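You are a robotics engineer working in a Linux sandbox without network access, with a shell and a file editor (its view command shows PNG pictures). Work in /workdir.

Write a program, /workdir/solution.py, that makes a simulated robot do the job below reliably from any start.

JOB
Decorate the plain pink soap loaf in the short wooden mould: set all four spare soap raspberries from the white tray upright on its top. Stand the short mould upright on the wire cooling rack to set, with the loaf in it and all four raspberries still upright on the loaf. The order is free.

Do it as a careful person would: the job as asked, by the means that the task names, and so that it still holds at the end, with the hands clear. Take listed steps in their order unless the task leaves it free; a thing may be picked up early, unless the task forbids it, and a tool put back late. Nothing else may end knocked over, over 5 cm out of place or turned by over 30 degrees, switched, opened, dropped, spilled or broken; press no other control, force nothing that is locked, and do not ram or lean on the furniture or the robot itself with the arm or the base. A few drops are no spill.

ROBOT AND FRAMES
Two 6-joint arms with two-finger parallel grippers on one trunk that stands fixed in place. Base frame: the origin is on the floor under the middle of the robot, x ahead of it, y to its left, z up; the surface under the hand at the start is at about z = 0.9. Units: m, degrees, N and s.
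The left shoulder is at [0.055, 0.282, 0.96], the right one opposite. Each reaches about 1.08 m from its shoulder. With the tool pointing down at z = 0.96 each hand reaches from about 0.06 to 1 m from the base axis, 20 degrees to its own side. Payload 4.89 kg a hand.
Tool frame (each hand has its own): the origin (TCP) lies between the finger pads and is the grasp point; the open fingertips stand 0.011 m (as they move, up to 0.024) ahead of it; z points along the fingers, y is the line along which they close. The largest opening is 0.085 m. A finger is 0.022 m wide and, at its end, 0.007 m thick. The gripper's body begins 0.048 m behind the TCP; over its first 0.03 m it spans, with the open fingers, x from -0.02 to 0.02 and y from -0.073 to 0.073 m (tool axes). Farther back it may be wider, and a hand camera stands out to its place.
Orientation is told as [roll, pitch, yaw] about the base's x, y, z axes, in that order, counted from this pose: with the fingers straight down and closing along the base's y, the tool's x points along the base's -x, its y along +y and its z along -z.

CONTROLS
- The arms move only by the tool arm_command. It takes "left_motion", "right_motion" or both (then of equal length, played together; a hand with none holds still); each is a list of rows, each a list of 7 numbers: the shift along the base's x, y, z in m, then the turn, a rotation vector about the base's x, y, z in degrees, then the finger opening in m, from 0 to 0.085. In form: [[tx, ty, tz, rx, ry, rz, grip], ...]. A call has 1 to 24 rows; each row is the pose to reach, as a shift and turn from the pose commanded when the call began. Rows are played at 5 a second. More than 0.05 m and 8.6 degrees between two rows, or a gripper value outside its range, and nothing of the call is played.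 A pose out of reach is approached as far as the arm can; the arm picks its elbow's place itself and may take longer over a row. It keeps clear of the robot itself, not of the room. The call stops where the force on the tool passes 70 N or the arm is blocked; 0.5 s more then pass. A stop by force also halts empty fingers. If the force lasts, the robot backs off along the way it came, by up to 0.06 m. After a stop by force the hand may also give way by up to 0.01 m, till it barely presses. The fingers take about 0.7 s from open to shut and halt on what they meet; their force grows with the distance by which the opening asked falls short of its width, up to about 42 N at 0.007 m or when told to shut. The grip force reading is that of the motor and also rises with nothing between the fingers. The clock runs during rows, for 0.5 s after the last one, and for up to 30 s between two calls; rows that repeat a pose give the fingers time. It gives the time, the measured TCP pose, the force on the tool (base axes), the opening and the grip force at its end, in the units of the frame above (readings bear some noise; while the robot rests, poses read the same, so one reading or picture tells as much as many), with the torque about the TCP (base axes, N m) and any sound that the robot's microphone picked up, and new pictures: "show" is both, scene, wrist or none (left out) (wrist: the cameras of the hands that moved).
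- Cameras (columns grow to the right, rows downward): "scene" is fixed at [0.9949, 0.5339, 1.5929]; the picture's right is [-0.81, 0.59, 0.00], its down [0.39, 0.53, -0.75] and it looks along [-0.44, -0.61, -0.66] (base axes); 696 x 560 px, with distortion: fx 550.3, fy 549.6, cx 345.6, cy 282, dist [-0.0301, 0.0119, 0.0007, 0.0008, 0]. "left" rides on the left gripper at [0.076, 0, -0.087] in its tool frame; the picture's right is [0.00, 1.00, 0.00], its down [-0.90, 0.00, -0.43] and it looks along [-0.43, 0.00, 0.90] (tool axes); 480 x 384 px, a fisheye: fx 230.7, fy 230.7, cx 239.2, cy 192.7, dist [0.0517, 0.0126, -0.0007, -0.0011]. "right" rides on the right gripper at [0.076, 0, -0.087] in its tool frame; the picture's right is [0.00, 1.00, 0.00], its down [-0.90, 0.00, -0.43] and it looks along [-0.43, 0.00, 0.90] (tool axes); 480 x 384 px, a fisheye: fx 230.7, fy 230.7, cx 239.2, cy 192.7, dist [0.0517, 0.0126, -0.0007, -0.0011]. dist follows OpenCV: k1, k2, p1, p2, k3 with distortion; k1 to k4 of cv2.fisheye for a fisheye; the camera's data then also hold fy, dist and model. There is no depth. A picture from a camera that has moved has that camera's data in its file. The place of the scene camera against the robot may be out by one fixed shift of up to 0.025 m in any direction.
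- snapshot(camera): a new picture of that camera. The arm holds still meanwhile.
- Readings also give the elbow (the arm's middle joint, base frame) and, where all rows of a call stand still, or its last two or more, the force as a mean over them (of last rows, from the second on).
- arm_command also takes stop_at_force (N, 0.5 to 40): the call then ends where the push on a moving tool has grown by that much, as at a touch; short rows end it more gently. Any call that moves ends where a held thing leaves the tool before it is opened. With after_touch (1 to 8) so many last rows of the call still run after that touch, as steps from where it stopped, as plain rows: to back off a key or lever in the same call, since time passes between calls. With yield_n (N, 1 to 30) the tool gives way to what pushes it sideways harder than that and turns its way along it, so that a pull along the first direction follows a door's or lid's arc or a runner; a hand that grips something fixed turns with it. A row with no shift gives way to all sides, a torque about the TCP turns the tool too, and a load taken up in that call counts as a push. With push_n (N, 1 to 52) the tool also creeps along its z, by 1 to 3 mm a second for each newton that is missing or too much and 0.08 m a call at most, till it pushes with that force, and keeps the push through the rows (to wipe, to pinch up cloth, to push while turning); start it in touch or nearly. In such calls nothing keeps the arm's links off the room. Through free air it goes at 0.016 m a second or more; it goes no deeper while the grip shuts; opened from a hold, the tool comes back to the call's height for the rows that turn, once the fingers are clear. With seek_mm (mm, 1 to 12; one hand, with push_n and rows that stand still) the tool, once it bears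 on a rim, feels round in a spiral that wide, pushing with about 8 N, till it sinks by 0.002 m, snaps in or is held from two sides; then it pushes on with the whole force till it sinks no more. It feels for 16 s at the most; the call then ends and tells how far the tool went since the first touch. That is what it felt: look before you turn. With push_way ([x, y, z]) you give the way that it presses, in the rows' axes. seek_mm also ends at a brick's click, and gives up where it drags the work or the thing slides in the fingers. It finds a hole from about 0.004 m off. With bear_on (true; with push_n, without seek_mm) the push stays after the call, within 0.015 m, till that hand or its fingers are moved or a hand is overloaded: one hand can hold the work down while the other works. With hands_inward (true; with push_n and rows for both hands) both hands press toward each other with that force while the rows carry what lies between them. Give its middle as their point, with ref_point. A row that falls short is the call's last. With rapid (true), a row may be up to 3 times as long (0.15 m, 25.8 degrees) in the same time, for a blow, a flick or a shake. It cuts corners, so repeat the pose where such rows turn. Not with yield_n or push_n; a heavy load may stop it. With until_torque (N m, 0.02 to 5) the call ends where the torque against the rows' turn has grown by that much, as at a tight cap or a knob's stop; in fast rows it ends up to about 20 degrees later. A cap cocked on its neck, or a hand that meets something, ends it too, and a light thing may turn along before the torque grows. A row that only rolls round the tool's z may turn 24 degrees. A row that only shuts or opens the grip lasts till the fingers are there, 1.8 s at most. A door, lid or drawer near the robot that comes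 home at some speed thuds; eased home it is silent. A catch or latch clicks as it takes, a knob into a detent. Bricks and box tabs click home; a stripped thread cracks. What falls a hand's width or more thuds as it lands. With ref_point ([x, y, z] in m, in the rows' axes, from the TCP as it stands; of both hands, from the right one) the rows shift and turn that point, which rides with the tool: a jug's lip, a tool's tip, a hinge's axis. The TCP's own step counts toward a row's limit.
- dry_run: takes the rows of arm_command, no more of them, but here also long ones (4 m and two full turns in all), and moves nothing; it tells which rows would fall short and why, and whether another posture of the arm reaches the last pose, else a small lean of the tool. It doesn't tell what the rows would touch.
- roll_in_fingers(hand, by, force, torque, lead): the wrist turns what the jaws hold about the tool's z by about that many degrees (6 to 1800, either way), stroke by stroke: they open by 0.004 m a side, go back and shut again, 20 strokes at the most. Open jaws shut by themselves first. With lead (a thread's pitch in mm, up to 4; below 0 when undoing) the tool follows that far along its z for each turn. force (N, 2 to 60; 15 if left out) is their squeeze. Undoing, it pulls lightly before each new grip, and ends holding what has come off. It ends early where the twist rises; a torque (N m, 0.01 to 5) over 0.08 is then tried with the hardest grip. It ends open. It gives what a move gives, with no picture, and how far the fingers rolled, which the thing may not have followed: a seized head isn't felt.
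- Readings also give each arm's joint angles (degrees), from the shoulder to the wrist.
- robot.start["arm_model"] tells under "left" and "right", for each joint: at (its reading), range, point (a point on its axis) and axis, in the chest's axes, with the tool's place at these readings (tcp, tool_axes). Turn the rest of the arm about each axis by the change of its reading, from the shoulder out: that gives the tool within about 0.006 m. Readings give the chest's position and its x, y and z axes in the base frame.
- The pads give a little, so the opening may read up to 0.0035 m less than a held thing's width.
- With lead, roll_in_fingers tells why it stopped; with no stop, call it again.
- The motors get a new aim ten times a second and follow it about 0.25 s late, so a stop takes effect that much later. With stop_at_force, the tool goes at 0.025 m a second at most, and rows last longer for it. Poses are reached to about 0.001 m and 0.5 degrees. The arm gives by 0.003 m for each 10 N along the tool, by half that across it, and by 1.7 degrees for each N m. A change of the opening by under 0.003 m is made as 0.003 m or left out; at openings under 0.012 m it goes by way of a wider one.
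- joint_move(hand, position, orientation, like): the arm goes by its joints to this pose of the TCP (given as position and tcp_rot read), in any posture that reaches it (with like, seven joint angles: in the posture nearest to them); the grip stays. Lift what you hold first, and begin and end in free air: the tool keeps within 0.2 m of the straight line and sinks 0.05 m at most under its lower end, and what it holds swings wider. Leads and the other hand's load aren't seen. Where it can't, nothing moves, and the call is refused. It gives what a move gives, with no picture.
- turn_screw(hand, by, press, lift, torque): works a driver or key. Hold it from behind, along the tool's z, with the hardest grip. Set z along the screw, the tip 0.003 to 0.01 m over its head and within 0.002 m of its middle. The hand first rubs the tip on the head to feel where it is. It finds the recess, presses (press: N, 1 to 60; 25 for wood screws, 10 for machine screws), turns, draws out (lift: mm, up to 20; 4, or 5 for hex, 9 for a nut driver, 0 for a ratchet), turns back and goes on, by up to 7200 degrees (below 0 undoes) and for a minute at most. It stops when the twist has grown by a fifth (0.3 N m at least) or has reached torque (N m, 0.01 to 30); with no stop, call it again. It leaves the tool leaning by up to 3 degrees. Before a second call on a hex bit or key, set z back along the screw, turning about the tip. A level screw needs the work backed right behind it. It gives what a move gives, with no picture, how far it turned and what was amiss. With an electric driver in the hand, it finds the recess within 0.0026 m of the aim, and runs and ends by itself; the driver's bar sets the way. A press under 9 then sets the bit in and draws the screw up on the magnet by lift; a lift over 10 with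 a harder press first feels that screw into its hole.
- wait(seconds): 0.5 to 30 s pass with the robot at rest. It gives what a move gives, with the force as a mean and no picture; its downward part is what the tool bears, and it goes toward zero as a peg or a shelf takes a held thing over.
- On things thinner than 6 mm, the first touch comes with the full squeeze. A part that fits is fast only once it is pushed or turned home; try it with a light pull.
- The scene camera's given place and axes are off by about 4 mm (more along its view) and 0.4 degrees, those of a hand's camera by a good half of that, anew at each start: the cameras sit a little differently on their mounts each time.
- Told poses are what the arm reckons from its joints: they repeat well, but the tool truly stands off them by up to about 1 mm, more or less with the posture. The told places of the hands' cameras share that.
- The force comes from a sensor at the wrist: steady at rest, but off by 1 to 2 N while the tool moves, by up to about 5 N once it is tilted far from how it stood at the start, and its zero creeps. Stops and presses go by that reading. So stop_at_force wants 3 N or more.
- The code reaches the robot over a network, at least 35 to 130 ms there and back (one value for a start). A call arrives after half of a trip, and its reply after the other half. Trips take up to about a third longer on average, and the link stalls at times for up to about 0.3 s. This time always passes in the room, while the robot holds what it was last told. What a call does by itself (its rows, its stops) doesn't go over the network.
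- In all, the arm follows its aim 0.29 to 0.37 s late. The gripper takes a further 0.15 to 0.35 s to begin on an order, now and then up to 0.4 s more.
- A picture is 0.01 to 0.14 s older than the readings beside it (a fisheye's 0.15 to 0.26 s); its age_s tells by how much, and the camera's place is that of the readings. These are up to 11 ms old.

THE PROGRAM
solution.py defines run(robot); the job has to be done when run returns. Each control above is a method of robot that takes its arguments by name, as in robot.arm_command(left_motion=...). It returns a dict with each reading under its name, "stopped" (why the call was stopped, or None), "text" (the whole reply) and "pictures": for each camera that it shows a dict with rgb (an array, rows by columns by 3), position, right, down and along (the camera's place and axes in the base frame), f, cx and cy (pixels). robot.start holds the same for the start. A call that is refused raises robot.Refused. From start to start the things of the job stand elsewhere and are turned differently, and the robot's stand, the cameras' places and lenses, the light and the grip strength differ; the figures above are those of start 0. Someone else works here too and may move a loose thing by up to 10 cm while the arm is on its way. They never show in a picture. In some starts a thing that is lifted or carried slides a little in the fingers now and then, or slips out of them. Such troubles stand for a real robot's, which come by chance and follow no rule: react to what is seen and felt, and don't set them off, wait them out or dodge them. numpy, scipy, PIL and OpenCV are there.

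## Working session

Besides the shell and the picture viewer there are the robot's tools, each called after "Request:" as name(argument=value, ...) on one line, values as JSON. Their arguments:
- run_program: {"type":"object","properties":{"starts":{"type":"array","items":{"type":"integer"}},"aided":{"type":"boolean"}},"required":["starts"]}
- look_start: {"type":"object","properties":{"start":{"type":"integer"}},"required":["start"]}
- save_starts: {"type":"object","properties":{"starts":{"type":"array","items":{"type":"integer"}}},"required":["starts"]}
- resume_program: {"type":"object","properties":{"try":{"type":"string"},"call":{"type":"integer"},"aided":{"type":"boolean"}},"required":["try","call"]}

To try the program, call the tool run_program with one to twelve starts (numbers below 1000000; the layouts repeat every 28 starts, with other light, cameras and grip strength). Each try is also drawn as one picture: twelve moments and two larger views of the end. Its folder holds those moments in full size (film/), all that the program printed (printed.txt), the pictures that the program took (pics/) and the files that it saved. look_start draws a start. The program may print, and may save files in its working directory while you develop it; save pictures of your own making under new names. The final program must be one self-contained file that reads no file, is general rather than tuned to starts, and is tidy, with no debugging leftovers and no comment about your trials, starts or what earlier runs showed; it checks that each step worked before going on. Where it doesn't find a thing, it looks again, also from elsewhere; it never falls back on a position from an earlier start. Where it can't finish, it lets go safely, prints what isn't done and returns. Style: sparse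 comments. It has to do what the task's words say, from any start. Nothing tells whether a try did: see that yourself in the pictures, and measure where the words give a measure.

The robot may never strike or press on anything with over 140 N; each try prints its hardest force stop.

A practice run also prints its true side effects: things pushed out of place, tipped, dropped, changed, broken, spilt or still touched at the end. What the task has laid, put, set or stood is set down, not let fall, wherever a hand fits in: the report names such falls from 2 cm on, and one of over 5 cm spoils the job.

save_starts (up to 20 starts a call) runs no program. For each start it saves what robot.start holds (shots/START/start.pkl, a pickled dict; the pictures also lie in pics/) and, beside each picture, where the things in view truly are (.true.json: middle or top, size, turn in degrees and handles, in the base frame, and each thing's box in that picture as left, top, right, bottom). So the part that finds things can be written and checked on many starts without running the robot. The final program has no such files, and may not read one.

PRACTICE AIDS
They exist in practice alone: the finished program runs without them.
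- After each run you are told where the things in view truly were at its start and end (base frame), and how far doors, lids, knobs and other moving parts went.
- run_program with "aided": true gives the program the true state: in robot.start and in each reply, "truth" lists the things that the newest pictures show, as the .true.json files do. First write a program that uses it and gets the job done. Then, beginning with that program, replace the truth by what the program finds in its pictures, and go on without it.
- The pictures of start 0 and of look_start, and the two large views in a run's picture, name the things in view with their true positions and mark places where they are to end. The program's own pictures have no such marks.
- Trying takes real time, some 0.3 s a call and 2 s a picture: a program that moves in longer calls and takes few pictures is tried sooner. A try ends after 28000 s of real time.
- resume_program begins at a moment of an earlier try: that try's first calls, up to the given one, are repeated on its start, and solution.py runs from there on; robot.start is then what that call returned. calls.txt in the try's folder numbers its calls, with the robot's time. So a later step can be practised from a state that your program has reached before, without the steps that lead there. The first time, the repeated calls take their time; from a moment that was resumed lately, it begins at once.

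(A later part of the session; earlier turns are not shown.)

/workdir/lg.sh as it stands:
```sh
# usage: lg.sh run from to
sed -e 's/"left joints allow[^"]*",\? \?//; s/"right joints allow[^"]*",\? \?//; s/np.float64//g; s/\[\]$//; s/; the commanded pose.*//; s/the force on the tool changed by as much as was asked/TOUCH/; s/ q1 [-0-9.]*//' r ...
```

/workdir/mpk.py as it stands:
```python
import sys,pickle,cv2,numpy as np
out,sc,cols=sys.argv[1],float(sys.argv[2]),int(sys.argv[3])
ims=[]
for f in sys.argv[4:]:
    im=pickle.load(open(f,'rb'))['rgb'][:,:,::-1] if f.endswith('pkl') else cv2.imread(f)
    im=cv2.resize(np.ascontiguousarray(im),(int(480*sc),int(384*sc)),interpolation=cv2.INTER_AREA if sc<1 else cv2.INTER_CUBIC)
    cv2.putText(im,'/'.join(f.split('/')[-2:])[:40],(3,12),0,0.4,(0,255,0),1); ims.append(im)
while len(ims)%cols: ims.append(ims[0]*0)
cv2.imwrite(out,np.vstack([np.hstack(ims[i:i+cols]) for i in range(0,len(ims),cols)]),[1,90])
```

Request:
run_program(starts=[100,101,102,103,104,105,106,107,108,109,110,111])

```text
start 100: the program ran to its end; ended at 298 s after 147 calls; force stops 0; side effects: none; picture: runs/015_start100/film.png
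truly, at the start (base frame, m): spare soap raspberry middle [0.581, 0.065, 0.91], turned 104.0 degrees; top of the plain soap loaf top [0.85, 0.143, 0.956], turned 4.0 degrees; spare soap raspberry middle [0.695, 0.089, 0.91], turned -2.0 degrees; spare soap raspberry middle [0.646, 0.132, 0.91], turned 61.0 degrees; spare soap raspberry middle [0.627, 0.065, 0.91], turned -135.0 degrees; short soap mould middle [0.85, 0.143, 0.931], turned 4.0 degrees; drying rack top [0.357, -0.204, 0.918], turned -101.0 degrees; cooling rack middle [0.357, -0.204, 0.909], turned -101.0 degrees; embed tray middle [0.63, 0.103, 0.905], turned -90.0 degrees; lifting ribbon middle [0.69, -0.326, 0.924], its own corners [[0.717, -0.371, 0.979], [0.75, -0.344, 0.979], [0.626, -0.271, 0.9], [0.608, -0.31, 0.9]], 74% lying open; plain soap loaf middle [0.85, 0.143, 0.933], turned 4.0 degrees; soap raspberry middle [0.718, -0.387, 0.984], turned -51.0 degrees; soap raspberry middle [0.759, -0.349, 0.984], turned -51.0 degrees
truly, at the end (base frame, m): spare soap raspberry middle [0.354, -0.114, 0.983], turned 21.0 degrees; top of the plain soap loaf top [0.373, -0.115, 0.974], turned 0.0 degrees; spare soap raspberry middle [0.391, -0.115, 0.983], turned -3.0 degrees; spare soap raspberry middle [0.315, -0.117, 0.983], turned 26.0 degrees; spare soap raspberry middle [0.428, -0.115, 0.983], turned 157.0 degrees; short soap mould middle [0.373, -0.115, 0.949], turned 0.0 degrees; drying rack top [0.357, -0.204, 0.918], turned -101.0 degrees; embed tray middle [0.63, 0.103, 0.905], turned -90.0 degrees; soap raspberry middle [0.718, -0.387, 0.984], turned -51.0 degrees
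truly, parts that move: alcohol spray trigger turns from 0 (shut) to 20 (open) degrees: -0 at the start, -0 to -0 on the way, -0 at the end; top left unit drawer slides from 0 (shut) to 475 (open) mm: 0 at the start, 0 to 0 on the way, 0 at the end; second left unit drawer slides from 0 (shut) to 475 (open) mm: 0 at the start, 0 to 0 on the way, 0 at the end
Done: the mould stands on the rack with four raspberries upright on the loaf.

start 101: the program ran to its end; ended at 294 s after 147 calls; force stops 0; side effects: none; picture: runs/015_start101/film.png
truly, at the start (base frame, m): spare soap raspberry middle [0.544, 0.042, 0.91], turned 58.0 degrees; top of the plain soap loaf top [0.798, 0.13, 0.956], turned 4.0 degrees; spare soap raspberry middle [0.583, 0.096, 0.91], turned -19.0 degrees; spare soap raspberry middle [0.588, 0.134, 0.91], turned 73.0 degrees; spare soap raspberry middle [0.643, 0.128, 0.91], turned 73.0 degrees; short soap mould middle [0.798, 0.13, 0.931], turned 4.0 degrees; drying rack top [0.348, -0.15, 0.918], turned -90.0 degrees; cooling rack middle [0.348, -0.15, 0.909], turned -90.0 degrees; embed tray middle [0.578, 0.09, 0.905], turned -90.0 degrees; plain soap loaf middle [0.798, 0.13, 0.933], turned 4.0 degrees
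truly, at the end (base frame, m): spare soap raspberry middle [0.334, -0.078, 0.983], turned 149.0 degrees; top of the plain soap loaf top [0.352, -0.08, 0.974], turned 0.0 degrees; spare soap raspberry middle [0.294, -0.08, 0.983], turned -48.0 degrees; spare soap raspberry middle [0.412, -0.078, 0.983], turned 157.0 degrees; spare soap raspberry middle [0.371, -0.077, 0.983], turned 68.0 degrees; short soap mould middle [0.352, -0.08, 0.949], turned 0.0 degrees; drying rack top [0.348, -0.15, 0.918], turned -90.0 degrees; embed tray middle [0.578, 0.09, 0.905], turned -90.0 degrees; soap raspberry middle [0.718, -0.337, 0.984], turned -51.0 degrees
truly, parts that move: alcohol spray trigger turns from 0 (shut) to 20 (open) degrees: -0 at the start, -0 to -0 on the way, -0 at the end; top left unit drawer slides from 0 (shut) to 475 (open) mm: 0 at the start, 0 to 0 on the way, 0 at the end; second left unit drawer slides from 0 (shut) to 475 (open) mm: 0 at the start, 0 to 0 on the way, 0 at the end
Done: the mould stands on the rack with four raspberries upright on the loaf.

start 102: the program ran to its end; ended at 315 s after 161 calls; force stops 0; side effects: none; picture: runs/015_start102/film.png
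truly, at the start (base frame, m): spare soap raspberry middle [0.651, 0.156, 0.91], turned 53.0 degrees; top of the plain soap loaf top [0.9, 0.236, 0.956], turned 4.0 degrees; spare soap raspberry middle [0.671, 0.209, 0.91], turned -47.0 degrees; spare soap raspberry middle [0.74, 0.215, 0.91], turned -91.0 degrees; spare soap raspberry middle [0.712, 0.177, 0.91], turned 43.0 degrees; short soap mould middle [0.9, 0.236, 0.931], turned 4.0 degrees; drying rack top [0.464, -0.122, 0.918], turned -75.0 degrees; cooling rack middle [0.464, -0.122, 0.909], turned -75.0 degrees; lifting ribbon middle [0.74, -0.226, 0.924], its own corners [[0.767, -0.27, 0.979], [0.8, -0.243, 0.979], [0.676, -0.171, 0.9], [0.658, -0.209, 0.9]], 74% lying open; soap raspberry middle [0.768, -0.287, 0.984], turned -51.0 degrees; soap raspberry middle [0.809, -0.249, 0.984], turned -51.0 degrees; soap raspberry middle [0.799, -0.297, 0.985], turned -51.0 degrees; soap raspberry middle [0.819, -0.276, 0.983], turned -51.0 degrees; leaf nozzle middle [0.719, -0.333, 0.91], turned 67.0 degrees; soap raspberry middle [0.806, -0.333, 0.984], turned -51.0 degrees; soap raspberry middle [0.826, -0.315, 0.983], turned -51.0 degrees
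truly, at the end (base frame, m): spare soap raspberry middle [0.476, -0.079, 0.983], turned -10.0 degrees; top of the plain soap loaf top [0.455, -0.084, 0.974], turned 14.0 degrees; spare soap raspberry middle [0.51, -0.07, 0.983], turned -61.0 degrees; spare soap raspberry middle [0.437, -0.09, 0.983], turned -76.0 degrees; spare soap raspberry middle [0.402, -0.101, 0.983], turned 30.0 degrees; short soap mould middle [0.455, -0.084, 0.949], turned 14.0 degrees; drying rack top [0.464, -0.122, 0.918], turned -75.0 degrees; embed tray middle [0.68, 0.196, 0.905], turned -90.0 degrees
truly, parts that move: alcohol spray trigger turns from 0 (shut) to 20 (open) degrees: -0 at the start, -0 to -0 on the way, -0 at the end; top left unit drawer slides from 0 (shut) to 475 (open) mm: 0 at the start, 0 to 0 on the way, 0 at the end
Done: the mould stands on the rack with four raspberries upright on the loaf.

start 103: the program ran to its end; ended at 300 s after 154 calls; force stops 0; side effects: none; picture: runs/015_start103/film.png
truly, at the start (base frame, m): spare soap raspberry middle [0.62, 0.138, 0.91], turned 3.0 degrees; top of the plain soap loaf top [0.9, 0.13, 0.956], turned 4.0 degrees; spare soap raspberry middle [0.69, 0.126, 0.91], turned -19.0 degrees; spare soap raspberry middle [0.699, 0.083, 0.91], turned -148.0 degrees; spare soap raspberry middle [0.749, 0.117, 0.91], turned -137.0 degrees; short soap mould middle [0.9, 0.13, 0.931], turned 4.0 degrees; drying rack top [0.45, -0.15, 0.918], turned -90.0 degrees; cooling rack middle [0.45, -0.15, 0.909], turned -90.0 degrees; embed tray middle [0.68, 0.09, 0.905], turned -90.0 degrees; lifting ribbon middle [0.69, -0.276, 0.924], its own corners [[0.717, -0.32, 0.979], [0.75, -0.293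, 0.979], [0.626, -0.221, 0.9], [0.608, -0.259, 0.9]], 74% lying open; soap raspberry middle [0.718, -0.337, 0.984], turned -51.0 degrees; soap raspberry middle [0.759, -0.299, 0.984], turned -51.0 degrees; soap raspberry middle [0.749, -0.347, 0.985], turned -51.0 degrees; soap raspberry middle [0.769, -0.326, 0.983], turned -51.0 degrees; plain soap loaf middle [0.9, 0.13, 0.933], turned 4.0 degrees; leaf nozzle middle [0.669, -0.383, 0.91], turned 67.0 degrees
truly, at the end (base frame, m): spare soap raspberry middle [0.463, -0.079, 0.983], turned -23.0 degrees; top of the plain soap loaf top [0.445, -0.08, 0.974], turned 0.0 degrees; spare soap raspberry middle [0.501, -0.079, 0.983], turned -94.0 degrees; spare soap raspberry middle [0.387, -0.079, 0.983], turned -178.0 degrees; spare soap raspberry middle [0.426, -0.079, 0.983], turned -137.0 degrees; short soap mould middle [0.445, -0.08, 0.949], turned 0.0 degrees; drying rack top [0.45, -0.15, 0.918], turned -90.0 degrees; embed tray middle [0.68, 0.09, 0.905], turned -90.0 degrees; soap raspberry middle [0.718, -0.337, 0.984], turned -51.0 degrees
truly, parts that move: alcohol spray trigger turns from 0 (shut) to 20 (open) degrees: -0 at the start, -0 to -0 on the way, -0 at the end
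Trouble: the raspberry has moved
Done: the mould stands on the rack with four raspberries upright on the loaf.

start 104: the program ran to its end; ended at 297 s after 147 calls; force stops 0; side effects: none; picture: runs/015_start104/film.png
truly, at the start (base frame, m): spare soap raspberry middle [0.739, 0.084, 0.91], turned 56.0 degrees; top of the plain soap loaf top [0.9, 0.161, 0.956], turned 4.0 degrees; spare soap raspberry middle [0.63, 0.159, 0.91], turned -61.0 degrees; spare soap raspberry middle [0.656, 0.105, 0.91], turned 3.0 degrees; spare soap raspberry middle [0.731, 0.158, 0.91], turned 110.0 degrees; short soap mould middle [0.9, 0.161, 0.931], turned 4.0 degrees; drying rack top [0.45, -0.119, 0.918], turned -90.0 degrees; cooling rack middle [0.45, -0.119, 0.909], turned -90.0 degrees; embed tray middle [0.68, 0.121, 0.905], turned -90.0 degrees; plain soap loaf middle [0.9, 0.161, 0.933], turned 4.0 degrees; lifting ribbon middle [0.74, -0.276, 0.924], its own corners [[0.767, -0.32, 0.979], [0.8, -0.293, 0.979], [0.676, -0.221, 0.9], [0.658, -0.259, 0.9]], 74% lying open; soap raspberry middle [0.768, -0.337, 0.984], turned -51.0 degrees; soap raspberry middle [0.809, -0.299, 0.984], turned -51.0 degrees
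truly, at the end (base frame, m): spare soap raspberry middle [0.472, -0.079, 0.983], turned 68.0 degrees; top of the plain soap loaf top [0.452, -0.08, 0.974], turned 0.0 degrees; spare soap raspberry middle [0.507, -0.08, 0.983], turned 24.0 degrees; spare soap raspberry middle [0.395, -0.077, 0.983], turned -22.0 degrees; spare soap raspberry middle [0.432, -0.079, 0.983], turned 22.0 degrees; short soap mould middle [0.452, -0.08, 0.949], turned 0.0 degrees; drying rack top [0.45, -0.119, 0.918], turned -90.0 degrees; embed tray middle [0.68, 0.121, 0.905], turned -90.0 degrees
truly, parts that move: alcohol spray trigger turns from 0 (shut) to 20 (open) degrees: -0 at the start, -0 to -0 on the way, -0 at the end; top left unit drawer slides from 0 (shut) to 475 (open) mm: 0 at the start, 0 to 0 on the way, 0 at the end
Done: the mould stands on the rack with four raspberries upright on the loaf.

start 105: the program ran to its end; ended at 344 s after 167 calls; force stops 0; side effects: none; picture: runs/015_start105/film.png
truly, at the start (base frame, m): spare soap raspberry middle [0.705, 0.097, 0.91], turned -160.0 degrees; top of the plain soap loaf top [0.902, 0.13, 0.956], turned 4.0 degrees; spare soap raspberry middle [0.615, 0.047, 0.91], turned 8.0 degrees; spare soap raspberry middle [0.664, 0.053, 0.91], turned -97.0 degrees; spare soap raspberry middle [0.744, 0.075, 0.91], turned 100.0 degrees; short soap mould middle [0.902, 0.13, 0.931], turned 4.0 degrees; drying rack top [0.362, -0.271, 0.918], turned -77.0 degrees; soap raspberry middle [0.718, -0.337, 0.984], turned -51.0 degrees; lifting ribbon middle [0.69, -0.276, 0.924], its own corners [[0.717, -0.321, 0.979], [0.75, -0.294, 0.979], [0.626, -0.221, 0.9], [0.608, -0.26, 0.9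]], 74% lying open; soap raspberry middle [0.759, -0.299, 0.984], turned -51.0 degrees; cooling rack middle [0.362, -0.271, 0.909], turned -77.0 degrees; soap raspberry middle [0.749, -0.347, 0.985], turned -51.0 degrees; embed tray middle [0.682, 0.09, 0.905], turned -90.0 degrees; soap raspberry middle [0.769, -0.326, 0.983], turned -51.0 degrees; soap raspberry middle [0.756, -0.384, 0.984], turned -51.0 degrees; soap raspberry middle [0.776, -0.365, 0.983], turned -51.0 degrees
truly, at the end (base frame, m): spare soap raspberry middle [0.283, -0.178, 0.975], turned 172.0 degrees; top of the plain soap loaf top [0.337, -0.166, 0.97], turned 11.0 degrees; spare soap raspberry middle [0.36, -0.162, 0.98], turned 111.0 degrees; spare soap raspberry middle [0.323, -0.17, 0.978], turned -159.0 degrees; spare soap raspberry middle [0.395, -0.155, 0.982], turned 123.0 degrees; short soap mould middle [0.339, -0.167, 0.945], turned 11.0 degrees; drying rack top [0.36, -0.271, 0.918], turned -77.0 degrees; embed tray middle [0.682, 0.09, 0.905], turned -90.0 degrees; soap raspberry middle [0.718, -0.337, 0.984], turned -51.0 degrees
truly, parts that move: alcohol spray trigger turns from 0 (shut) to 20 (open) degrees: -0 at the start, -0 to -0 on the way, -0 at the end; top left unit drawer slides from 0 (shut) to 475 (open) mm: 0 at the start, 0 to 0 on the way, 0 at the end; second left unit drawer slides from 0 (shut) to 475 (open) mm: 0 at the start, 0 to 0 on the way, 0 at the end
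Done: the mould stands on the rack with four raspberries upright on the loaf.

start 106: the program ran to its end; ended at 299 s after 148 calls; force stops 0; side effects: none; picture: runs/015_start106/film.png
truly, at the start (base frame, m): spare soap raspberry middle [0.678, 0.121, 0.91], turned 71.0 degrees; top of the plain soap loaf top [0.85, 0.136, 0.956], turned 4.0 degrees; spare soap raspberry middle [0.685, 0.058, 0.91], turned -20.0 degrees; spare soap raspberry middle [0.574, 0.084, 0.91], turned -173.0 degrees; spare soap raspberry middle [0.614, 0.065, 0.91], turned 91.0 degrees; short soap mould middle [0.85, 0.136, 0.931], turned 4.0 degrees; drying rack top [0.4, -0.144, 0.918], turned -90.0 degrees; cooling rack middle [0.4, -0.144, 0.909], turned -90.0 degrees; lifting ribbon middle [0.69, -0.326, 0.924], its own corners [[0.717, -0.37, 0.979], [0.75, -0.343, 0.979], [0.626, -0.271, 0.9], [0.608, -0.309, 0.9]], 74% lying open; soap raspberry middle [0.718, -0.387, 0.984], turned -51.0 degrees; embed tray middle [0.63, 0.096, 0.905], turned -90.0 degrees; soap raspberry middle [0.759, -0.349, 0.984], turned -51.0 degrees; soap raspberry middle [0.749, -0.397, 0.985], turned -51.0 degrees; soap raspberry middle [0.769, -0.376, 0.983], turned -51.0 degrees; leaf nozzle middle [0.669, -0.433, 0.91], turned 67.0 degrees; soap raspberry middle [0.756, -0.433, 0.984], turned -51.0 degrees
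truly, at the end (base frame, m): spare soap raspberry middle [0.344, -0.081, 0.983], turned 41.0 degrees; top of the plain soap loaf top [0.399, -0.08, 0.974], turned 0.0 degrees; spare soap raspberry middle [0.417, -0.08, 0.983], turned 39.0 degrees; spare soap raspberry middle [0.381, -0.08, 0.983], turned 171.0 degrees; spare soap raspberry middle [0.457, -0.08, 0.983], turned 46.0 degrees; short soap mould middle [0.399, -0.08, 0.949], turned 0.0 degrees; drying rack top [0.4, -0.144, 0.918], turned -90.0 degrees; embed tray middle [0.63, 0.096, 0.905], turned -90.0 degrees; soap raspberry middle [0.718, -0.387, 0.984], turned -51.0 degrees
truly, parts that move: alcohol spray trigger turns from 0 (shut) to 20 (open) degrees: -0 at the start, -0 to -0 on the way, -0 at the end; top left unit drawer slides from 0 (shut) to 475 (open) mm: 0 at the start, 0 to 0 on the way, 0 at the end
Done: the mould stands on the rack with four raspberries upright on the loaf.

start 107: the program ran to its end; ended at 312 s after 157 calls; force stops 0; side effects: none; picture: runs/015_start107/film.png
truly, at the start (base frame, m): spare soap raspberry middle [0.635, 0.109, 0.91], turned 99.0 degrees; top of the plain soap loaf top [0.9, 0.165, 0.956], turned 4.0 degrees; spare soap raspberry middle [0.689, 0.097, 0.91], turned 167.0 degrees; spare soap raspberry middle [0.722, 0.166, 0.91], turned 110.0 degrees; spare soap raspberry middle [0.746, 0.113, 0.91], turned -49.0 degrees; short soap mould middle [0.9, 0.165, 0.931], turned 4.0 degrees; drying rack top [0.45, -0.115, 0.918], turned -90.0 degrees; cooling rack middle [0.45, -0.115, 0.909], turned -90.0 degrees; embed tray middle [0.68, 0.125, 0.905], turned -90.0 degrees; soap raspberry middle [0.768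, -0.337, 0.984], turned -51.0 degrees; lifting ribbon middle [0.74, -0.276, 0.924], its own corners [[0.767, -0.321, 0.979], [0.8, -0.294, 0.979], [0.676, -0.221, 0.9], [0.658, -0.26, 0.9]], 74% lying open; soap raspberry middle [0.809, -0.299, 0.984], turned -51.0 degrees; soap raspberry middle [0.799, -0.347, 0.985], turned -51.0 degrees; soap raspberry middle [0.819, -0.326, 0.983], turned -51.0 degrees; leaf nozzle middle [0.719, -0.383, 0.91], turned 67.0 degrees; soap raspberry middle [0.806, -0.384, 0.984], turned -51.0 degrees
truly, at the end (base frame, m): spare soap raspberry middle [0.51, -0.08, 0.983], turned 69.0 degrees; top of the plain soap loaf top [0.45, -0.08, 0.974], turned 0.0 degrees; spare soap raspberry middle [0.393, -0.079, 0.983], turned 136.0 degrees; spare soap raspberry middle [0.469, -0.081, 0.983], turned -159.0 degrees; spare soap raspberry middle [0.432, -0.081, 0.983], turned -66.0 degrees; short soap mould middle [0.45, -0.08, 0.949], turned 0.0 degrees; drying rack top [0.45, -0.115, 0.918], turned -90.0 degrees; embed tray middle [0.68, 0.125, 0.905], turned -90.0 degrees
truly, parts that move: alcohol spray trigger turns from 0 (shut) to 20 (open) degrees: -0 at the start, -0 to -0 on the way, -0 at the end; top left unit drawer slides from 0 (shut) to 475 (open) mm: 0 at the start, 0 to 0 on the way, 0 at the end
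Trouble: the raspberry has moved
Done: the mould stands on the rack with four raspberries upright on the loaf.

start 108: the program ran to its end; ended at 493 s after 270 calls; force stops 0; side effects: none; picture: runs/015_start108/film.png
truly, at the start (base frame, m): spare soap raspberry middle [0.7, 0.067, 0.91], turned -80.0 degrees; top of the plain soap loaf top [0.85, 0.145, 0.956], turned 4.0 degrees; spare soap raspberry middle [0.632, 0.129, 0.91], turned -29.0 degrees; spare soap raspberry middle [0.672, 0.112, 0.91], turned 58.0 degrees; spare soap raspberry middle [0.614, 0.066, 0.91], turned 52.0 degrees; short soap mould middle [0.85, 0.145, 0.931], turned 4.0 degrees; drying rack top [0.42, -0.213, 0.918], turned -95.0 degrees; cooling rack middle [0.42, -0.213, 0.909], turned -95.0 degrees; embed tray middle [0.63, 0.105, 0.905], turned -90.0 degrees; plain soap loaf middle [0.85, 0.145, 0.933], turned 4.0 degrees
truly, at the end (base frame, m): spare soap raspberry middle [0.409, -0.11, 0.983], turned -68.0 degrees; top of the plain soap loaf top [0.429, -0.109, 0.974], turned 0.0 degrees; spare soap raspberry middle [0.447, -0.11, 0.983], turned -99.0 degrees; spare soap raspberry middle [0.371, -0.11, 0.983], turned 24.0 degrees; spare soap raspberry middle [0.483, -0.11, 0.983], turned 157.0 degrees; short soap mould middle [0.429, -0.109, 0.949], turned 0.0 degrees; drying rack top [0.42, -0.213, 0.918], turned -95.0 degrees; embed tray middle [0.63, 0.105, 0.905], turned -90.0 degrees; soap raspberry middle [0.718, -0.387, 0.984], turned -51.0 degrees
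truly, parts that move: alcohol spray trigger turns from 0 (shut) to 20 (open) degrees: -0 at the start, -0 to -0 on the way, -0 at the end
Trouble: a move stopped: stopped in row 11 (left hand): the held thing left the tool; the commanded pose is now the measured one
Done: the mould stands on the rack with four raspberries upright on the loaf.

start 109: the program ran to its end; ended at 309 s after 147 calls; force stops 0; side effects: none; picture: runs/015_start109/film.png
truly, at the start (base frame, m): spare soap raspberry middle [0.645, 0.105, 0.91], turned 105.0 degrees; top of the plain soap loaf top [0.796, 0.13, 0.956], turned 4.0 degrees; spare soap raspberry middle [0.506, 0.059, 0.91], turned -25.0 degrees; spare soap raspberry middle [0.549, 0.087, 0.91], turned -95.0 degrees; spare soap raspberry middle [0.561, 0.042, 0.91], turned 3.0 degrees; short soap mould middle [0.796, 0.13, 0.931], turned 4.0 degrees; drying rack top [0.346, -0.15, 0.918], turned -90.0 degrees; lifting ribbon middle [0.69, -0.276, 0.924], its own corners [[0.717, -0.32, 0.979], [0.75, -0.293, 0.979], [0.626, -0.221, 0.9], [0.608, -0.259, 0.9]], 74% lying open; cooling rack middle [0.346, -0.15, 0.909], turned -90.0 degrees; soap raspberry middle [0.718, -0.337, 0.984], turned -51.0 degrees; soap raspberry middle [0.759, -0.299, 0.984], turned -51.0 degrees; embed tray middle [0.576, 0.09, 0.905], turned -90.0 degrees; soap raspberry middle [0.749, -0.347, 0.985], turned -51.0 degrees; soap raspberry middle [0.769, -0.326, 0.983], turned -51.0 degrees; soap raspberry middle [0.797, -0.341, 0.986], turned -51.0 degrees; soap raspberry middle [0.756, -0.383, 0.984], turned -51.0 degrees
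truly, at the end (base frame, m): spare soap raspberry middle [0.406, -0.08, 0.983], turned 111.0 degrees; top of the plain soap loaf top [0.349, -0.08, 0.974], turned 0.0 degrees; spare soap raspberry middle [0.369, -0.079, 0.983], turned -21.0 degrees; spare soap raspberry middle [0.291, -0.079, 0.983], turned -125.0 degrees; spare soap raspberry middle [0.329, -0.08, 0.983], turned 114.0 degrees; short soap mould middle [0.349, -0.08, 0.949], turned 0.0 degrees; drying rack top [0.346, -0.15, 0.918], turned -90.0 degrees; embed tray middle [0.576, 0.09, 0.905], turned -90.0 degrees; soap raspberry middle [0.718, -0.337, 0.984], turned -51.0 degrees
truly, parts that move: alcohol spray trigger turns from 0 (shut) to 20 (open) degrees: -0 at the start, -0 to -0 on the way, -0 at the end; top left unit drawer slides from 0 (shut) to 475 (open) mm: 0 at the start, 0 to 0 on the way, 0 at the end; second left unit drawer slides from 0 (shut) to 475 (open) mm: 0 at the start, 0 to 0 on the way, 0 at the end
Done: the mould stands on the rack with four raspberries upright on the loaf.

start 110: the program ran to its end; ended at 353 s after 184 calls; force stops 0; side effects: none; picture: runs/015_start110/film.png
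truly, at the start (base frame, m): spare soap raspberry middle [0.613, 0.137, 0.91], turned -20.0 degrees; top of the plain soap loaf top [0.9, 0.171, 0.956], turned 4.0 degrees; spare soap raspberry middle [0.635, 0.093, 0.91], turned 54.0 degrees; spare soap raspberry middle [0.737, 0.18, 0.91], turned -123.0 degrees; spare soap raspberry middle [0.717, 0.108, 0.91], turned -177.0 degrees; short soap mould middle [0.9, 0.171, 0.931], turned 4.0 degrees; drying rack top [0.45, -0.109, 0.918], turned -90.0 degrees; cooling rack middle [0.45, -0.109, 0.909], turned -90.0 degrees; embed tray middle [0.68, 0.131, 0.905], turned -90.0 degrees; lifting ribbon middle [0.74, -0.276, 0.924], its own corners [[0.767, -0.32, 0.979], [0.8, -0.293, 0.979], [0.676, -0.221, 0.9], [0.658, -0.259, 0.9]], 74% lying open; soap raspberry middle [0.768, -0.337, 0.984], turned -51.0 degrees; soap raspberry middle [0.809, -0.299, 0.984], turned -51.0 degrees
truly, at the end (base frame, m): spare soap raspberry middle [0.43, -0.078, 0.983], turned -22.0 degrees; top of the plain soap loaf top [0.449, -0.08, 0.974], turned 0.0 degrees; spare soap raspberry middle [0.506, -0.079, 0.983], turned -22.0 degrees; spare soap raspberry middle [0.467, -0.078, 0.983], turned -169.0 degrees; spare soap raspberry middle [0.392, -0.08, 0.983], turned 157.0 degrees; short soap mould middle [0.449, -0.079, 0.949], turned 0.0 degrees; drying rack top [0.45, -0.109, 0.918], turned -90.0 degrees; embed tray middle [0.68, 0.131, 0.905], turned -90.0 degrees
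truly, parts that move: alcohol spray trigger turns from 0 (shut) to 20 (open) degrees: -0 at the start, -0 to -0 on the way, -0 at the end; top left unit drawer slides from 0 (shut) to 475 (open) mm: 0 at the start, 0 to 0 on the way, 0 at the end
Trouble: a move stopped: stopped in row 5 (left hand): the held thing left the tool; the commanded pose is now the measured one
Done: the mould stands on the rack with four raspberries upright on the loaf.

start 111: the program ran to its end; ended at 375 s after 192 calls; force stops 0; side effects: none; picture: runs/015_start111/film.png
truly, at the start (base frame, m): spare soap raspberry middle [0.626, 0.106, 0.91], turned 76.0 degrees; top of the plain soap loaf top [0.85, 0.19, 0.956], turned 4.0 degrees; spare soap raspberry middle [0.664, 0.151, 0.91], turned -9.0 degrees; spare soap raspberry middle [0.685, 0.114, 0.91], turned 25.0 degrees; spare soap raspberry middle [0.671, 0.199, 0.91], turned 130.0 degrees; short soap mould middle [0.85, 0.19, 0.931], turned 4.0 degrees; drying rack top [0.382, -0.121, 0.918], turned 0.0 degrees; cooling rack middle [0.382, -0.121, 0.909], turned 0.0 degrees; embed tray middle [0.63, 0.15, 0.905], turned -90.0 degrees; plain soap loaf middle [0.85, 0.19, 0.933], turned 4.0 degrees; top left unit drawer middle [0.467, 0.05, 0.779], slid to 0.0 (shut 0.0, open 0.475)
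truly, at the end (base frame, m): spare soap raspberry middle [0.475, -0.08, 0.983], turned 157.0 degrees; top of the plain soap loaf top [0.418, -0.08, 0.974], turned 0.0 degrees; spare soap raspberry middle [0.363, -0.08, 0.983], turned -39.0 degrees; spare soap raspberry middle [0.437, -0.08, 0.983], turned 24.0 degrees; spare soap raspberry middle [0.4, -0.08, 0.983], turned -141.0 degrees; short soap mould middle [0.418, -0.08, 0.949], turned 0.0 degrees; drying rack top [0.382, -0.121, 0.918], turned 0.0 degrees; embed tray middle [0.63, 0.15, 0.905], turned -90.0 degrees; soap raspberry middle [0.718, -0.337, 0.984], turned -51.0 degrees
truly, parts that move: top left unit drawer slides from 0 (shut) to 475 (open) mm: 0 at the start, 0 to 0 on the way, 0 at the end; alcohol spray trigger turns from 0 (shut) to 20 (open) degrees: -0 at the start, -0 to -0 on the way, -0 at the end
Trouble: a move stopped: stopped in row 6 (left hand): the held thing left the tool; the commanded pose is now the measured one
Done: the mould stands on the rack with four raspberries upright on the loaf.
```

View /workdir/runs/015_start105/film.png

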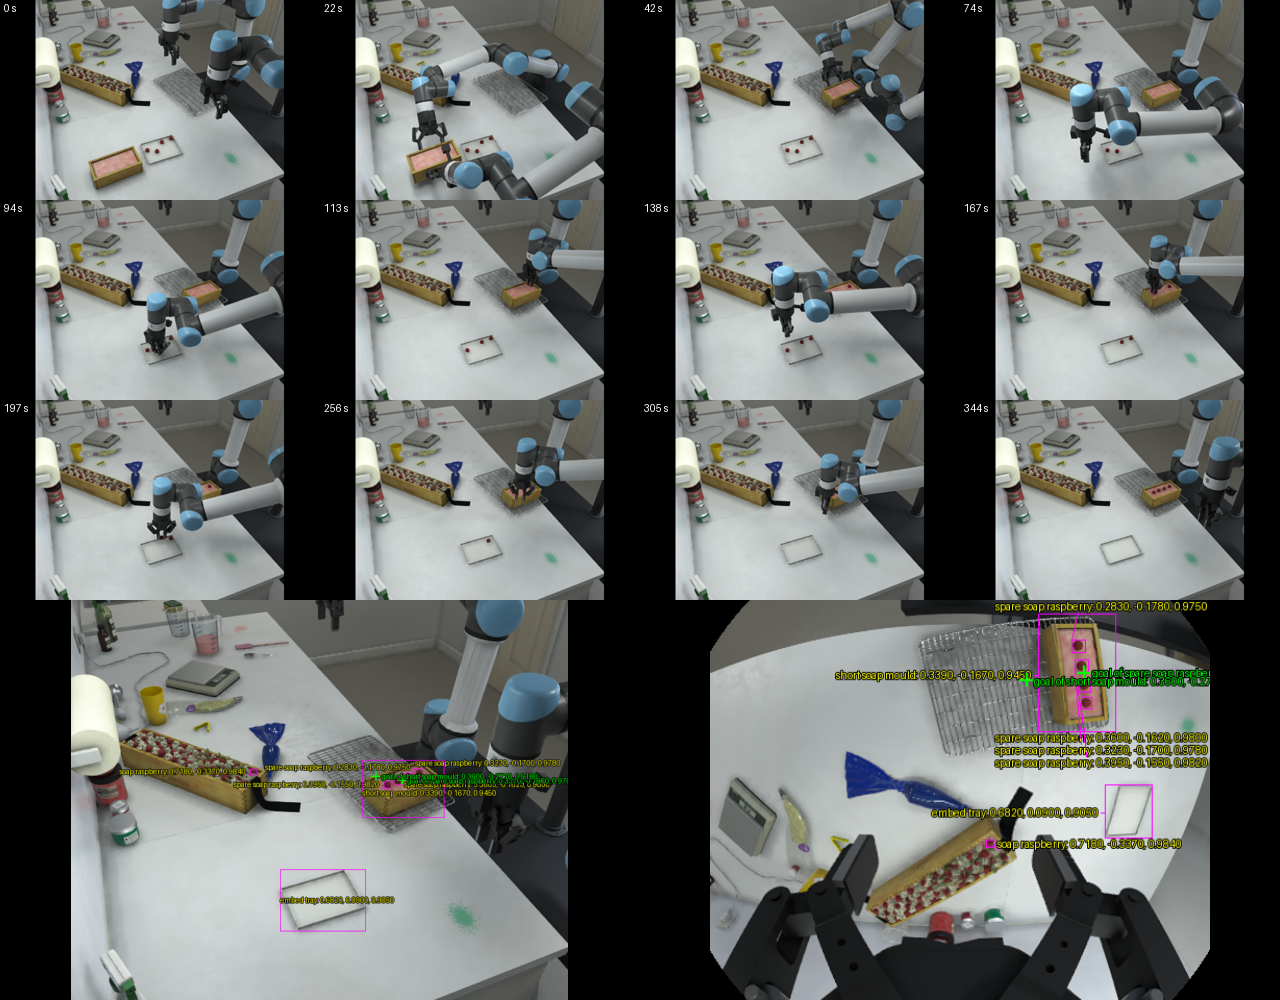

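```bash
cd /workdir && sh lg.sh 015_start105 1 100 170
```

```text
    find_rack [ 0.3669 -0.2705] yaw -78.0 z 0.9180 0.62
1 t=2.6 move<travel<survey l [0.7205, 0.1702, 1.1998] [0.0, -19.9, -0.1] F [0.8, -0.1, 0.2] w 0.0852 
1 t=2.6 move<travel<survey r [0.4412, -0.255, 1.2525] [-0.2, 0.0, 11.7] F [1.1, 0.2, -0.1] w 0.0852 
    find_rack [ 0.3619 -0.274 ] yaw -78.5 z 0.9180 1.00
    find_mould [0.9042 0.1293] yaw 3.9 z 0.8993 1.00
    find_mould None
6 t=8.3 move<travel<come_beside l [0.8792, 0.2223, 1.0589] [-13.0, 41.9, 81.8] F [-1.1, -1.3, -2.3] w 0.0852 
6 t=8.3 move<travel<come_beside r [0.8833, 0.0239, 1.0602] [13.6, 42.6, -73.2] F [1.9, -0.6, 0.8] w 0.0852 
7 t=9.8 move<travel<come_beside l [0.8855, 0.2237, 1.0521] [-14.1, 44.2, 84.4] F [-1.2, -1.1, -2.4] w 0.0852 
7 t=9.8 move<travel<come_beside r [0.8984, 0.0326, 1.0536] [14.3, 44.1, -76.0] F [3.4, -1.1, 0.4] w 0.0852 
    find_mould [0.9024 0.1297] yaw 4.0 z 0.9051 1.00
9 t=13.2 move<come_beside<move_mould l [0.8842, 0.2244, 0.9885] [-14.1, 44.2, 83.9] F [-0.6, -1.2, -2.2] w 0.0852 
9 t=13.2 move<come_beside<move_mould r [0.8975, 0.0335, 0.9875] [13.8, 44.4, -76.4] F [3.4, -1.0, 1.4] w 0.0852 
    find_mould [0.9021 0.1299] yaw 4.0 z 0.9044 1.00
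11 t=16.0 move<come_beside<move_mould l [0.8837, 0.2237, 0.9428] [-13.5, 44.1, 84.8] F [-1.1, -1.0, -2.5] w 0.0852 
11 t=16.0 move<come_beside<move_mould r [0.897, 0.0338, 0.943] [14.0, 43.7, -76.3] F [2.9, -0.7, 0.3] w 0.0852 
    find_mould [0.9021 0.1294] yaw 4.0 z 0.9039 1.00
13 t=18.2 move<move_mould<step l [0.8859, 0.194, 0.9429] [-14.1, 44.2, 83.9] F [-2.8, 6.5, -2.9] w 0.0852 
13 t=18.2 move<move_mould<step r [0.8951, 0.064, 0.9429] [13.7, 44.3, -76.5] F [2.8, -9.0, 1.1] w 0.0856 
14 t=19.3 move<move_mould<step l [0.8864, 0.1936, 0.9429] [-14.1, 44.0, 84.0] F [-1.0, 17.5, -4.0] w 0.0856 
14 t=19.3 move<move_mould<step r [0.8959, 0.0638, 0.9429] [13.6, 44.1, -76.5] F [0.7, -19.2, 0.4] w 0.0856 
15 t=20.3 move<move_mould<step l [0.887, 0.1934, 0.9428] [-14.1, 43.9, 84.1] F [-0.2, 22.3, -4.3] w 0.0856 
15 t=20.3 move<move_mould<step r [0.8966, 0.0639, 0.9429] [13.6, 44.0, -76.5] F [2.4, -24.2, 0.2] w 0.0856 
16 t=22.5 move_mould<step<_run_code l [0.8868, 0.1931, 0.9859] [-13.7, 43.8, 84.3] F [-2.0, 22.0, -7.1] w 0.0856 
16 t=22.5 move_mould<step<_run_code r [0.8965, 0.0635, 0.9848] [13.2, 43.9, -76.9] F [3.3, -23.0, -3.9] w 0.0856 
17 t=27.9 move_mould<step<_run_code l [0.6038, 0.1928, 0.9867] [-13.8, 43.7, 84.4] F [-1.7, 31.2, -6.7] w 0.0856 
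17 t=27.9 move_mould<step<_run_code r [0.6144, 0.0634, 0.9855] [13.3, 43.6, -76.7] F [4.2, -33.0, -4.3] w 0.0856 
18 t=31.8 move_mould<step<_run_code l [0.4646, 0.1929, 0.9877] [-13.8, 43.6, 84.2] F [-3.6, 35.6, -6.4] w 0.0856 
18 t=31.8 move_mould<step<_run_code r [0.4748, 0.0639, 0.9859] [13.2, 43.6, -76.9] F [5.0, -37.1, -4.8] w 0.0856 
19 t=37.2 move_mould<step<_run_code l [0.3347, -0.0662, 0.9855] [-13.6, 43.2, 90.9] F [-6.3, 31.0, -7.6] w 0.086 
19 t=37.2 move_mould<step<_run_code r [0.3587, -0.1932, 0.9887] [13.8, 44.0, -69.4] F [8.2, -31.8, -2.9] w 0.086 
20 t=39.4 move_mould<step<_run_code l [0.3157, -0.105, 0.9849] [-13.7, 43.4, 92.0] F [-5.9, 29.6, -8.0] w 0.086 
20 t=39.4 move_mould<step<_run_code r [0.3421, -0.2313, 0.9892] [13.8, 43.6, -68.4] F [8.4, -30.3, -3.0] w 0.086 
21 t=41.2 move_mould<step<_run_code l [0.3154, -0.1054, 0.9646] [-13.8, 43.4, 91.9] F [-7.4, 29.7, -8.2] w 0.086 
21 t=41.2 move_mould<step<_run_code r [0.3417, -0.2317, 0.9696] [13.7, 43.6, -68.6] F [8.5, -31.7, -1.7] w 0.086 
22 t=42.2 move<set_mould_down<move_mould l [0.3153, -0.105, 0.9622] [-13.9, 43.5, 91.7] F [-7.8, 29.8, -6.2] w 0.086 
22 t=42.2 move<set_mould_down<move_mould r [0.3417, -0.2315, 0.9667] [14.0, 43.6, -68.3] F [8.8, -31.9, -1.8] w 0.086 
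23 t=43.2 move<set_mould_down<move_mould l [0.3153, -0.1058, 0.9609] [-14.8, 43.5, 90.9] F [-6.2, 28.5, -3.3] w 0.086 
23 t=43.2 move<set_mould_down<move_mould r [0.342, -0.2317, 0.9637] [14.2, 43.6, -68.1] F [7.5, -31.8, 1.2] w 0.0864 
24 t=45.0 move<leave_mould<set_mould_down l [0.3098, -0.0812, 0.9609] [-15.1, 43.4, 90.5] F [-0.7, -1.3, -2.5] w 0.0852 
24 t=45.0 move<leave_mould<set_mould_down r [0.3474, -0.2561, 0.9636] [14.0, 43.9, -68.2] F [2.6, 0.6, 1.1] w 0.0852 
25 t=46.9 move<leave_mould<set_mould_down l [0.3096, -0.0811, 1.0707] [-15.1, 43.3, 90.5] F [-1.1, -0.8, -2.5] w 0.0852 
25 t=46.9 move<leave_mould<set_mould_down r [0.3471, -0.2565, 1.0742] [14.1, 43.7, -67.9] F [2.4, -0.4, 0.5] w 0.0852 
26 t=52.3 move<travel<survey l [0.6979, 0.1563, 1.193] [-0.4, -16.1, 5.8] F [0.5, -0.7, 0.4] w 0.0852 
26 t=52.3 move<travel<survey r [0.4307, -0.2583, 1.2431] [0.8, 2.5, 6.5] F [0.3, 0.8, 0.0] w 0.0852 
27 t=53.9 move<travel<survey l [0.7196, 0.1703, 1.1996] [-0.2, -20.1, -0.1] F [0.7, -0.3, 0.7] w 0.0852 
27 t=53.9 move<travel<survey r [0.4367, -0.2587, 1.2528] [-0.1, 0.0, 11.4] F [1.0, -0.4, -0.3] w 0.0852 
    find_rack [ 0.3639 -0.2785] yaw -77.0 z 0.9180 1.00
    find_mould None
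    find_mould [ 0.3403 -0.1692] yaw 11.7 z 0.9130 1.00
30 t=59.6 move<travel<read_loaf l [0.3248, -0.0951, 1.0406] [-0.1, 0.1, 101.9] F [0.0, 0.1, 0.3] w 0.0852 
30 t=59.6 move<travel<read_loaf r [0.4698, -0.4102, 1.3501] [0.1, -0.2, 0.2] F [0.2, 0.8, -0.5] w 0.0852 
31 t=60.4 move<travel<read_loaf l [0.3247, -0.0952, 1.0399] [0.3, -0.2, 101.3] F [-0.2, 0.2, 0.1] w 0.0852 
31 t=60.4 move<travel<read_loaf r [0.4697, -0.4103, 1.3502] [-0.3, 0.5, 0.2] F [-0.1, 0.3, -0.1] w 0.0852 
    find_mould [ 0.3409 -0.1678] yaw 10.9 z 0.9152 1.00
    find_berries [[0.6734, 0.0568, 0.9055], [0.6249, 0.0518, 0.9055]]
34 t=64.8 move<travel<loose_spots l [0.6743, 0.1738, 1.1195] [-0.1, 0.2, 45.4] F [-0.6, 0.1, 0.5] w 0.0852 
    find_berries [[0.6144, 0.0446, 0.9055], [0.6646, 0.0508, 0.9055], [0.7064, 0.0954, 0.9055], [0.746, 0.0733, 0.9055]]
36 t=67.8 move<travel<read_tray l [0.6807, 0.1463, 1.0404] [0.1, -0.1, 89.8] F [-0.3, 0.3, 0.2] w 0.0852 
    find_tray [0.6835 0.0877] yaw 0.0 z 0.9000 0.00
    find_berries [[0.6649, 0.0506, 0.9075], [0.6148, 0.0447, 0.9075], [0.7064, 0.0953, 0.9075], [0.746, 0.0731, 0.9075]]
39 t=74.3 move<travel<examine l [0.8485, 0.154, 1.0394] [0.0, -0.1, -23.8] F [-0.9, 0.1, -0.1] w 0.0852 
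40 t=76.7 move<travel<examine l [0.8788, 0.1551, 1.0401] [0.1, -0.2, -44.9] F [-0.5, -0.1, 0.2] w 0.0852 
    find_berries [[0.7044, 0.0971, 0.9075], [0.7436, 0.075, 0.9075], [0.663, 0.0523, 0.9075], [0.6127, 0.046, 0.9075]]
43 t=81.8 move<travel<examine l [0.5947, 0.2632, 1.0407] [-0.5, 0.3, 44.6] F [-0.2, -0.1, 0.0] w 0.0852 
    find_berries [[0.6155, 0.0435, 0.9075], [0.6654, 0.0499, 0.9075], [0.707, 0.0943, 0.9075], [0.7472, 0.072, 0.9075]]
    calibrate (array([-0.001 ,  0.0007,  0.0032, -0.0015, -0.0018,  0.0003]), [3, 3, 3, 3])
    fit 3 [0.6658 0.0524 0.9105] 0 0
    fit 3 [0.6162 0.0465 0.9105] 0 0
    fit 3 [0.7067 0.0968 0.9105] 0 0
    fit 3 [0.7458 0.075  0.9105] 0 0
    find_tray [0.6836 0.0897] yaw -0.2 z 0.9000 0.00
46 t=85.7 move<travel<hover l [0.7062, 0.0964, 1.0397] [0.5, -0.2, 30.2] F [-0.2, 0.5, 0.1] w 0.0284 
47 t=87.5 move<travel<hover l [0.7071, 0.0967, 0.9661] [-0.2, 0.0, 29.7] F [-0.1, -0.3, 0.2] w 0.0284 
    find_berries [[0.6162, 0.0466, 0.9075], [0.6656, 0.0526, 0.9075], [0.7067, 0.0967, 0.9075]]
49 t=90.6 touch<come_down<pick l [0.707, 0.0969, 0.9309] [-0.2, 0.0, 29.7] F [-0.8, 0.0, 0.5] w 0.0284 
50 t=94.1 touch<come_down<pick l [0.7073, 0.0968, 0.9259] [-0.1, 0.0, 29.7] F [-0.6, 0.2, 0.9] w 0.0284 ["stopped in row 15 (left hand): TOUCH
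51 t=95.1 move<pick<step l [0.7061, 0.0974, 0.9269] [-0.2, 0.0, 29.7] F [0.1, 0.2, 0.2] w 0.0284 
52 t=96.9 fingers<pick<step l [0.7059, 0.0974, 0.9279] [0.2, 0.2, 29.7] F [0.0, 0.2, 0.3] w 0.0184 
53 t=98.5 move<pick<step l [0.7061, 0.0973, 0.9576] [0.2, 0.3, 29.7] F [-0.6, -0.1, -0.4] w 0.0184 
54 t=99.6 move<carry<place l [0.706, 0.0973, 0.9697] [0.2, 0.2, 29.7] F [-0.4, 0.2, -0.1] w 0.0184 
```

```bash
cd /workdir && cat dev_kin.py dev_common.py; ls shots | tr '\n' ' '; ls runs/015_start105/*.pkl | head -8; ls t*.py; d=runs/015_start105; python mpk.py pics/m.jpg 1.4 2 $d/k002_left.pkl $d/k003_right.pkl $d/k029_right.pkl $d/k032_left.pkl
```

```text
import numpy as np
from scipy.spatial.transform import Rotation as Rot
from dev_common import *
class Kin:
    def __init__(s,m,chest=(0,0,0.96)):
        idx=[0,1,3,4,5,6]
        s.q0=np.radians(np.array(m['at'])[idx]); s.rng=np.radians(np.array(m['range'])[idx])
        s.p=np.array(m['point'])[idx]+chest; s.a=np.array(m['axis'])[idx]; s.a/=np.linalg.norm(s.a,axis=1)[:,None]
        s.tcp=np.array(m['tcp'])+chest; s.R=np.array(m['tool_axes']).T
    def fk(s,q):
        R=np.eye(3); t=np.zeros(3); P=[];A=[]
        for i in range(6):
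            P.append(R@s.p[i]+t); A.append(R@s.a[i])
            r=Rot.from_rotvec(s.a[i]*(q[i]-s.q0[i])).as_matrix()
            t=t+R@(s.p[i]-r@s.p[i]); R=R@r
        return R@s.tcp+t,R@s.R,np.array(P),np.array(A)
    def ik(s,p,R,q):
        q=q.copy()
        for it in range(60):
            x,Q,P,A=s.fk(q)
            e=np.r_[p-x,0.3*Rot.from_matrix(R@Q.T).as_rotvec()]
            if np.linalg.norm(e)<1e-4: break
            J=np.vstack([np.cross(A,x-P).T,0.3*A.T])
            dq=J.T@np.linalg.solve(J@J.T+1e-4*np.eye(6),e)
            q=np.clip(q+dq*min(1,0.3/np.abs(dq).max()),s.rng[:,0],s.rng[:,1])
        return q,np.linalg.norm(e)
    def path(s,p,R,q=None,n=10):
        q=s.q0 if q is None else q
        p0,R0,_,_=s.fk(q); rv=Rot.from_matrix(R@R0.T).as_rotvec()
        for k in range(1,n+1):
            q,e=s.ik(p0+(p-p0)*k/n,Rot.from_rotvec(rv*k/n).as_matrix()@R0,q)
        return q,e
def tool(az,pitch,flip=False):
    az,pitch=np.radians([az,pitch])
    z=np.array([np.cos(az)*np.cos(pitch),np.sin(az)*np.cos(pitch),-np.sin(pitch)])
    y=np.array([-np.sin(az),np.cos(az),0])*(-1 if flip else 1)
    return np.c_[np.cross(y,z),y,z]
if __name__=='__main__':
    st,T=load(0)
    K={h:Kin(st['arm_model'][h]) for h in ('left','right')}
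    for c in [(0.9,0.236),(0.9,0.18),(0.9,0.13),(0.894,0.08),(0.85,0.236),(0.8,0.13),(0.6,0),(0.45,-0.05),(0.35,-0.076),(0.353,-0.288)]:
      for yaw in (4,-20):
        for pitch in (30,45,60):
            out=[]
            for h,sg in (('left',-1),('right',1)):
                az=yaw+90*sg; n=np.array([np.cos(np.radians(az)),np.sin(np.radians(az)),0])
                R=tool(az,pitch,True)
                p=np.r_[c,0.94]-n*0.05-R[:,2]*0.011
                q1,e=K[h].path(K[h].tcp,tool(az-90*sg*0+180 if False else az,90,False)) if False else (K[h].q0,0)
                best=[]
                for flip in (False,True):
                    R=tool(az,pitch,flip); q,e=K[h].path(p,R); best.append((e,flip,np.degrees(q).round().astype(int).tolist()))
                out.append([(round(b[0]*1000),b[2]) for b in best][1])
            print(c,yaw,pitch,out)
import pickle, json, numpy as np, cv2
def load(s):
    st=pickle.load(open(f'shots/{s}/start.pkl','rb'))
    T={}
    for c in ['scene','left','right']:
        for t in json.load(open(f'shots/{s}/pics/000_{c}.true.json'))['things']:
            p=tuple(t.get('centre',t.get('top',[0,0,0])))
            T.setdefault(t['name'],{})[p]=t
    return st,{k:list(v.values()) for k,v in T.items()}
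0 1 10 11 12 13 14 15 16 17 18 19 2 20 21 22 23 24 25 26 27 28 29 3 30 31 32 33 34 35 36 37 38 39 4 5 6 7 8 9 runs/015_start105/k002_left.pkl
runs/015_start105/k003_right.pkl
runs/015_start105/k008_left.pkl
runs/015_start105/k010_left.pkl
runs/015_start105/k012_left.pkl
runs/015_start105/k028_left.pkl
runs/015_start105/k029_right.pkl
runs/015_start105/k032_left.pkl
t1.py
t10.py
t11.py
t12.py
t13.py
t14.py
t15.py
t15b.py
t16.py
t2.py
t3.py
t4.py
t5.py
t6.py
t7.py
t8.py
t9.py
tr.py
```

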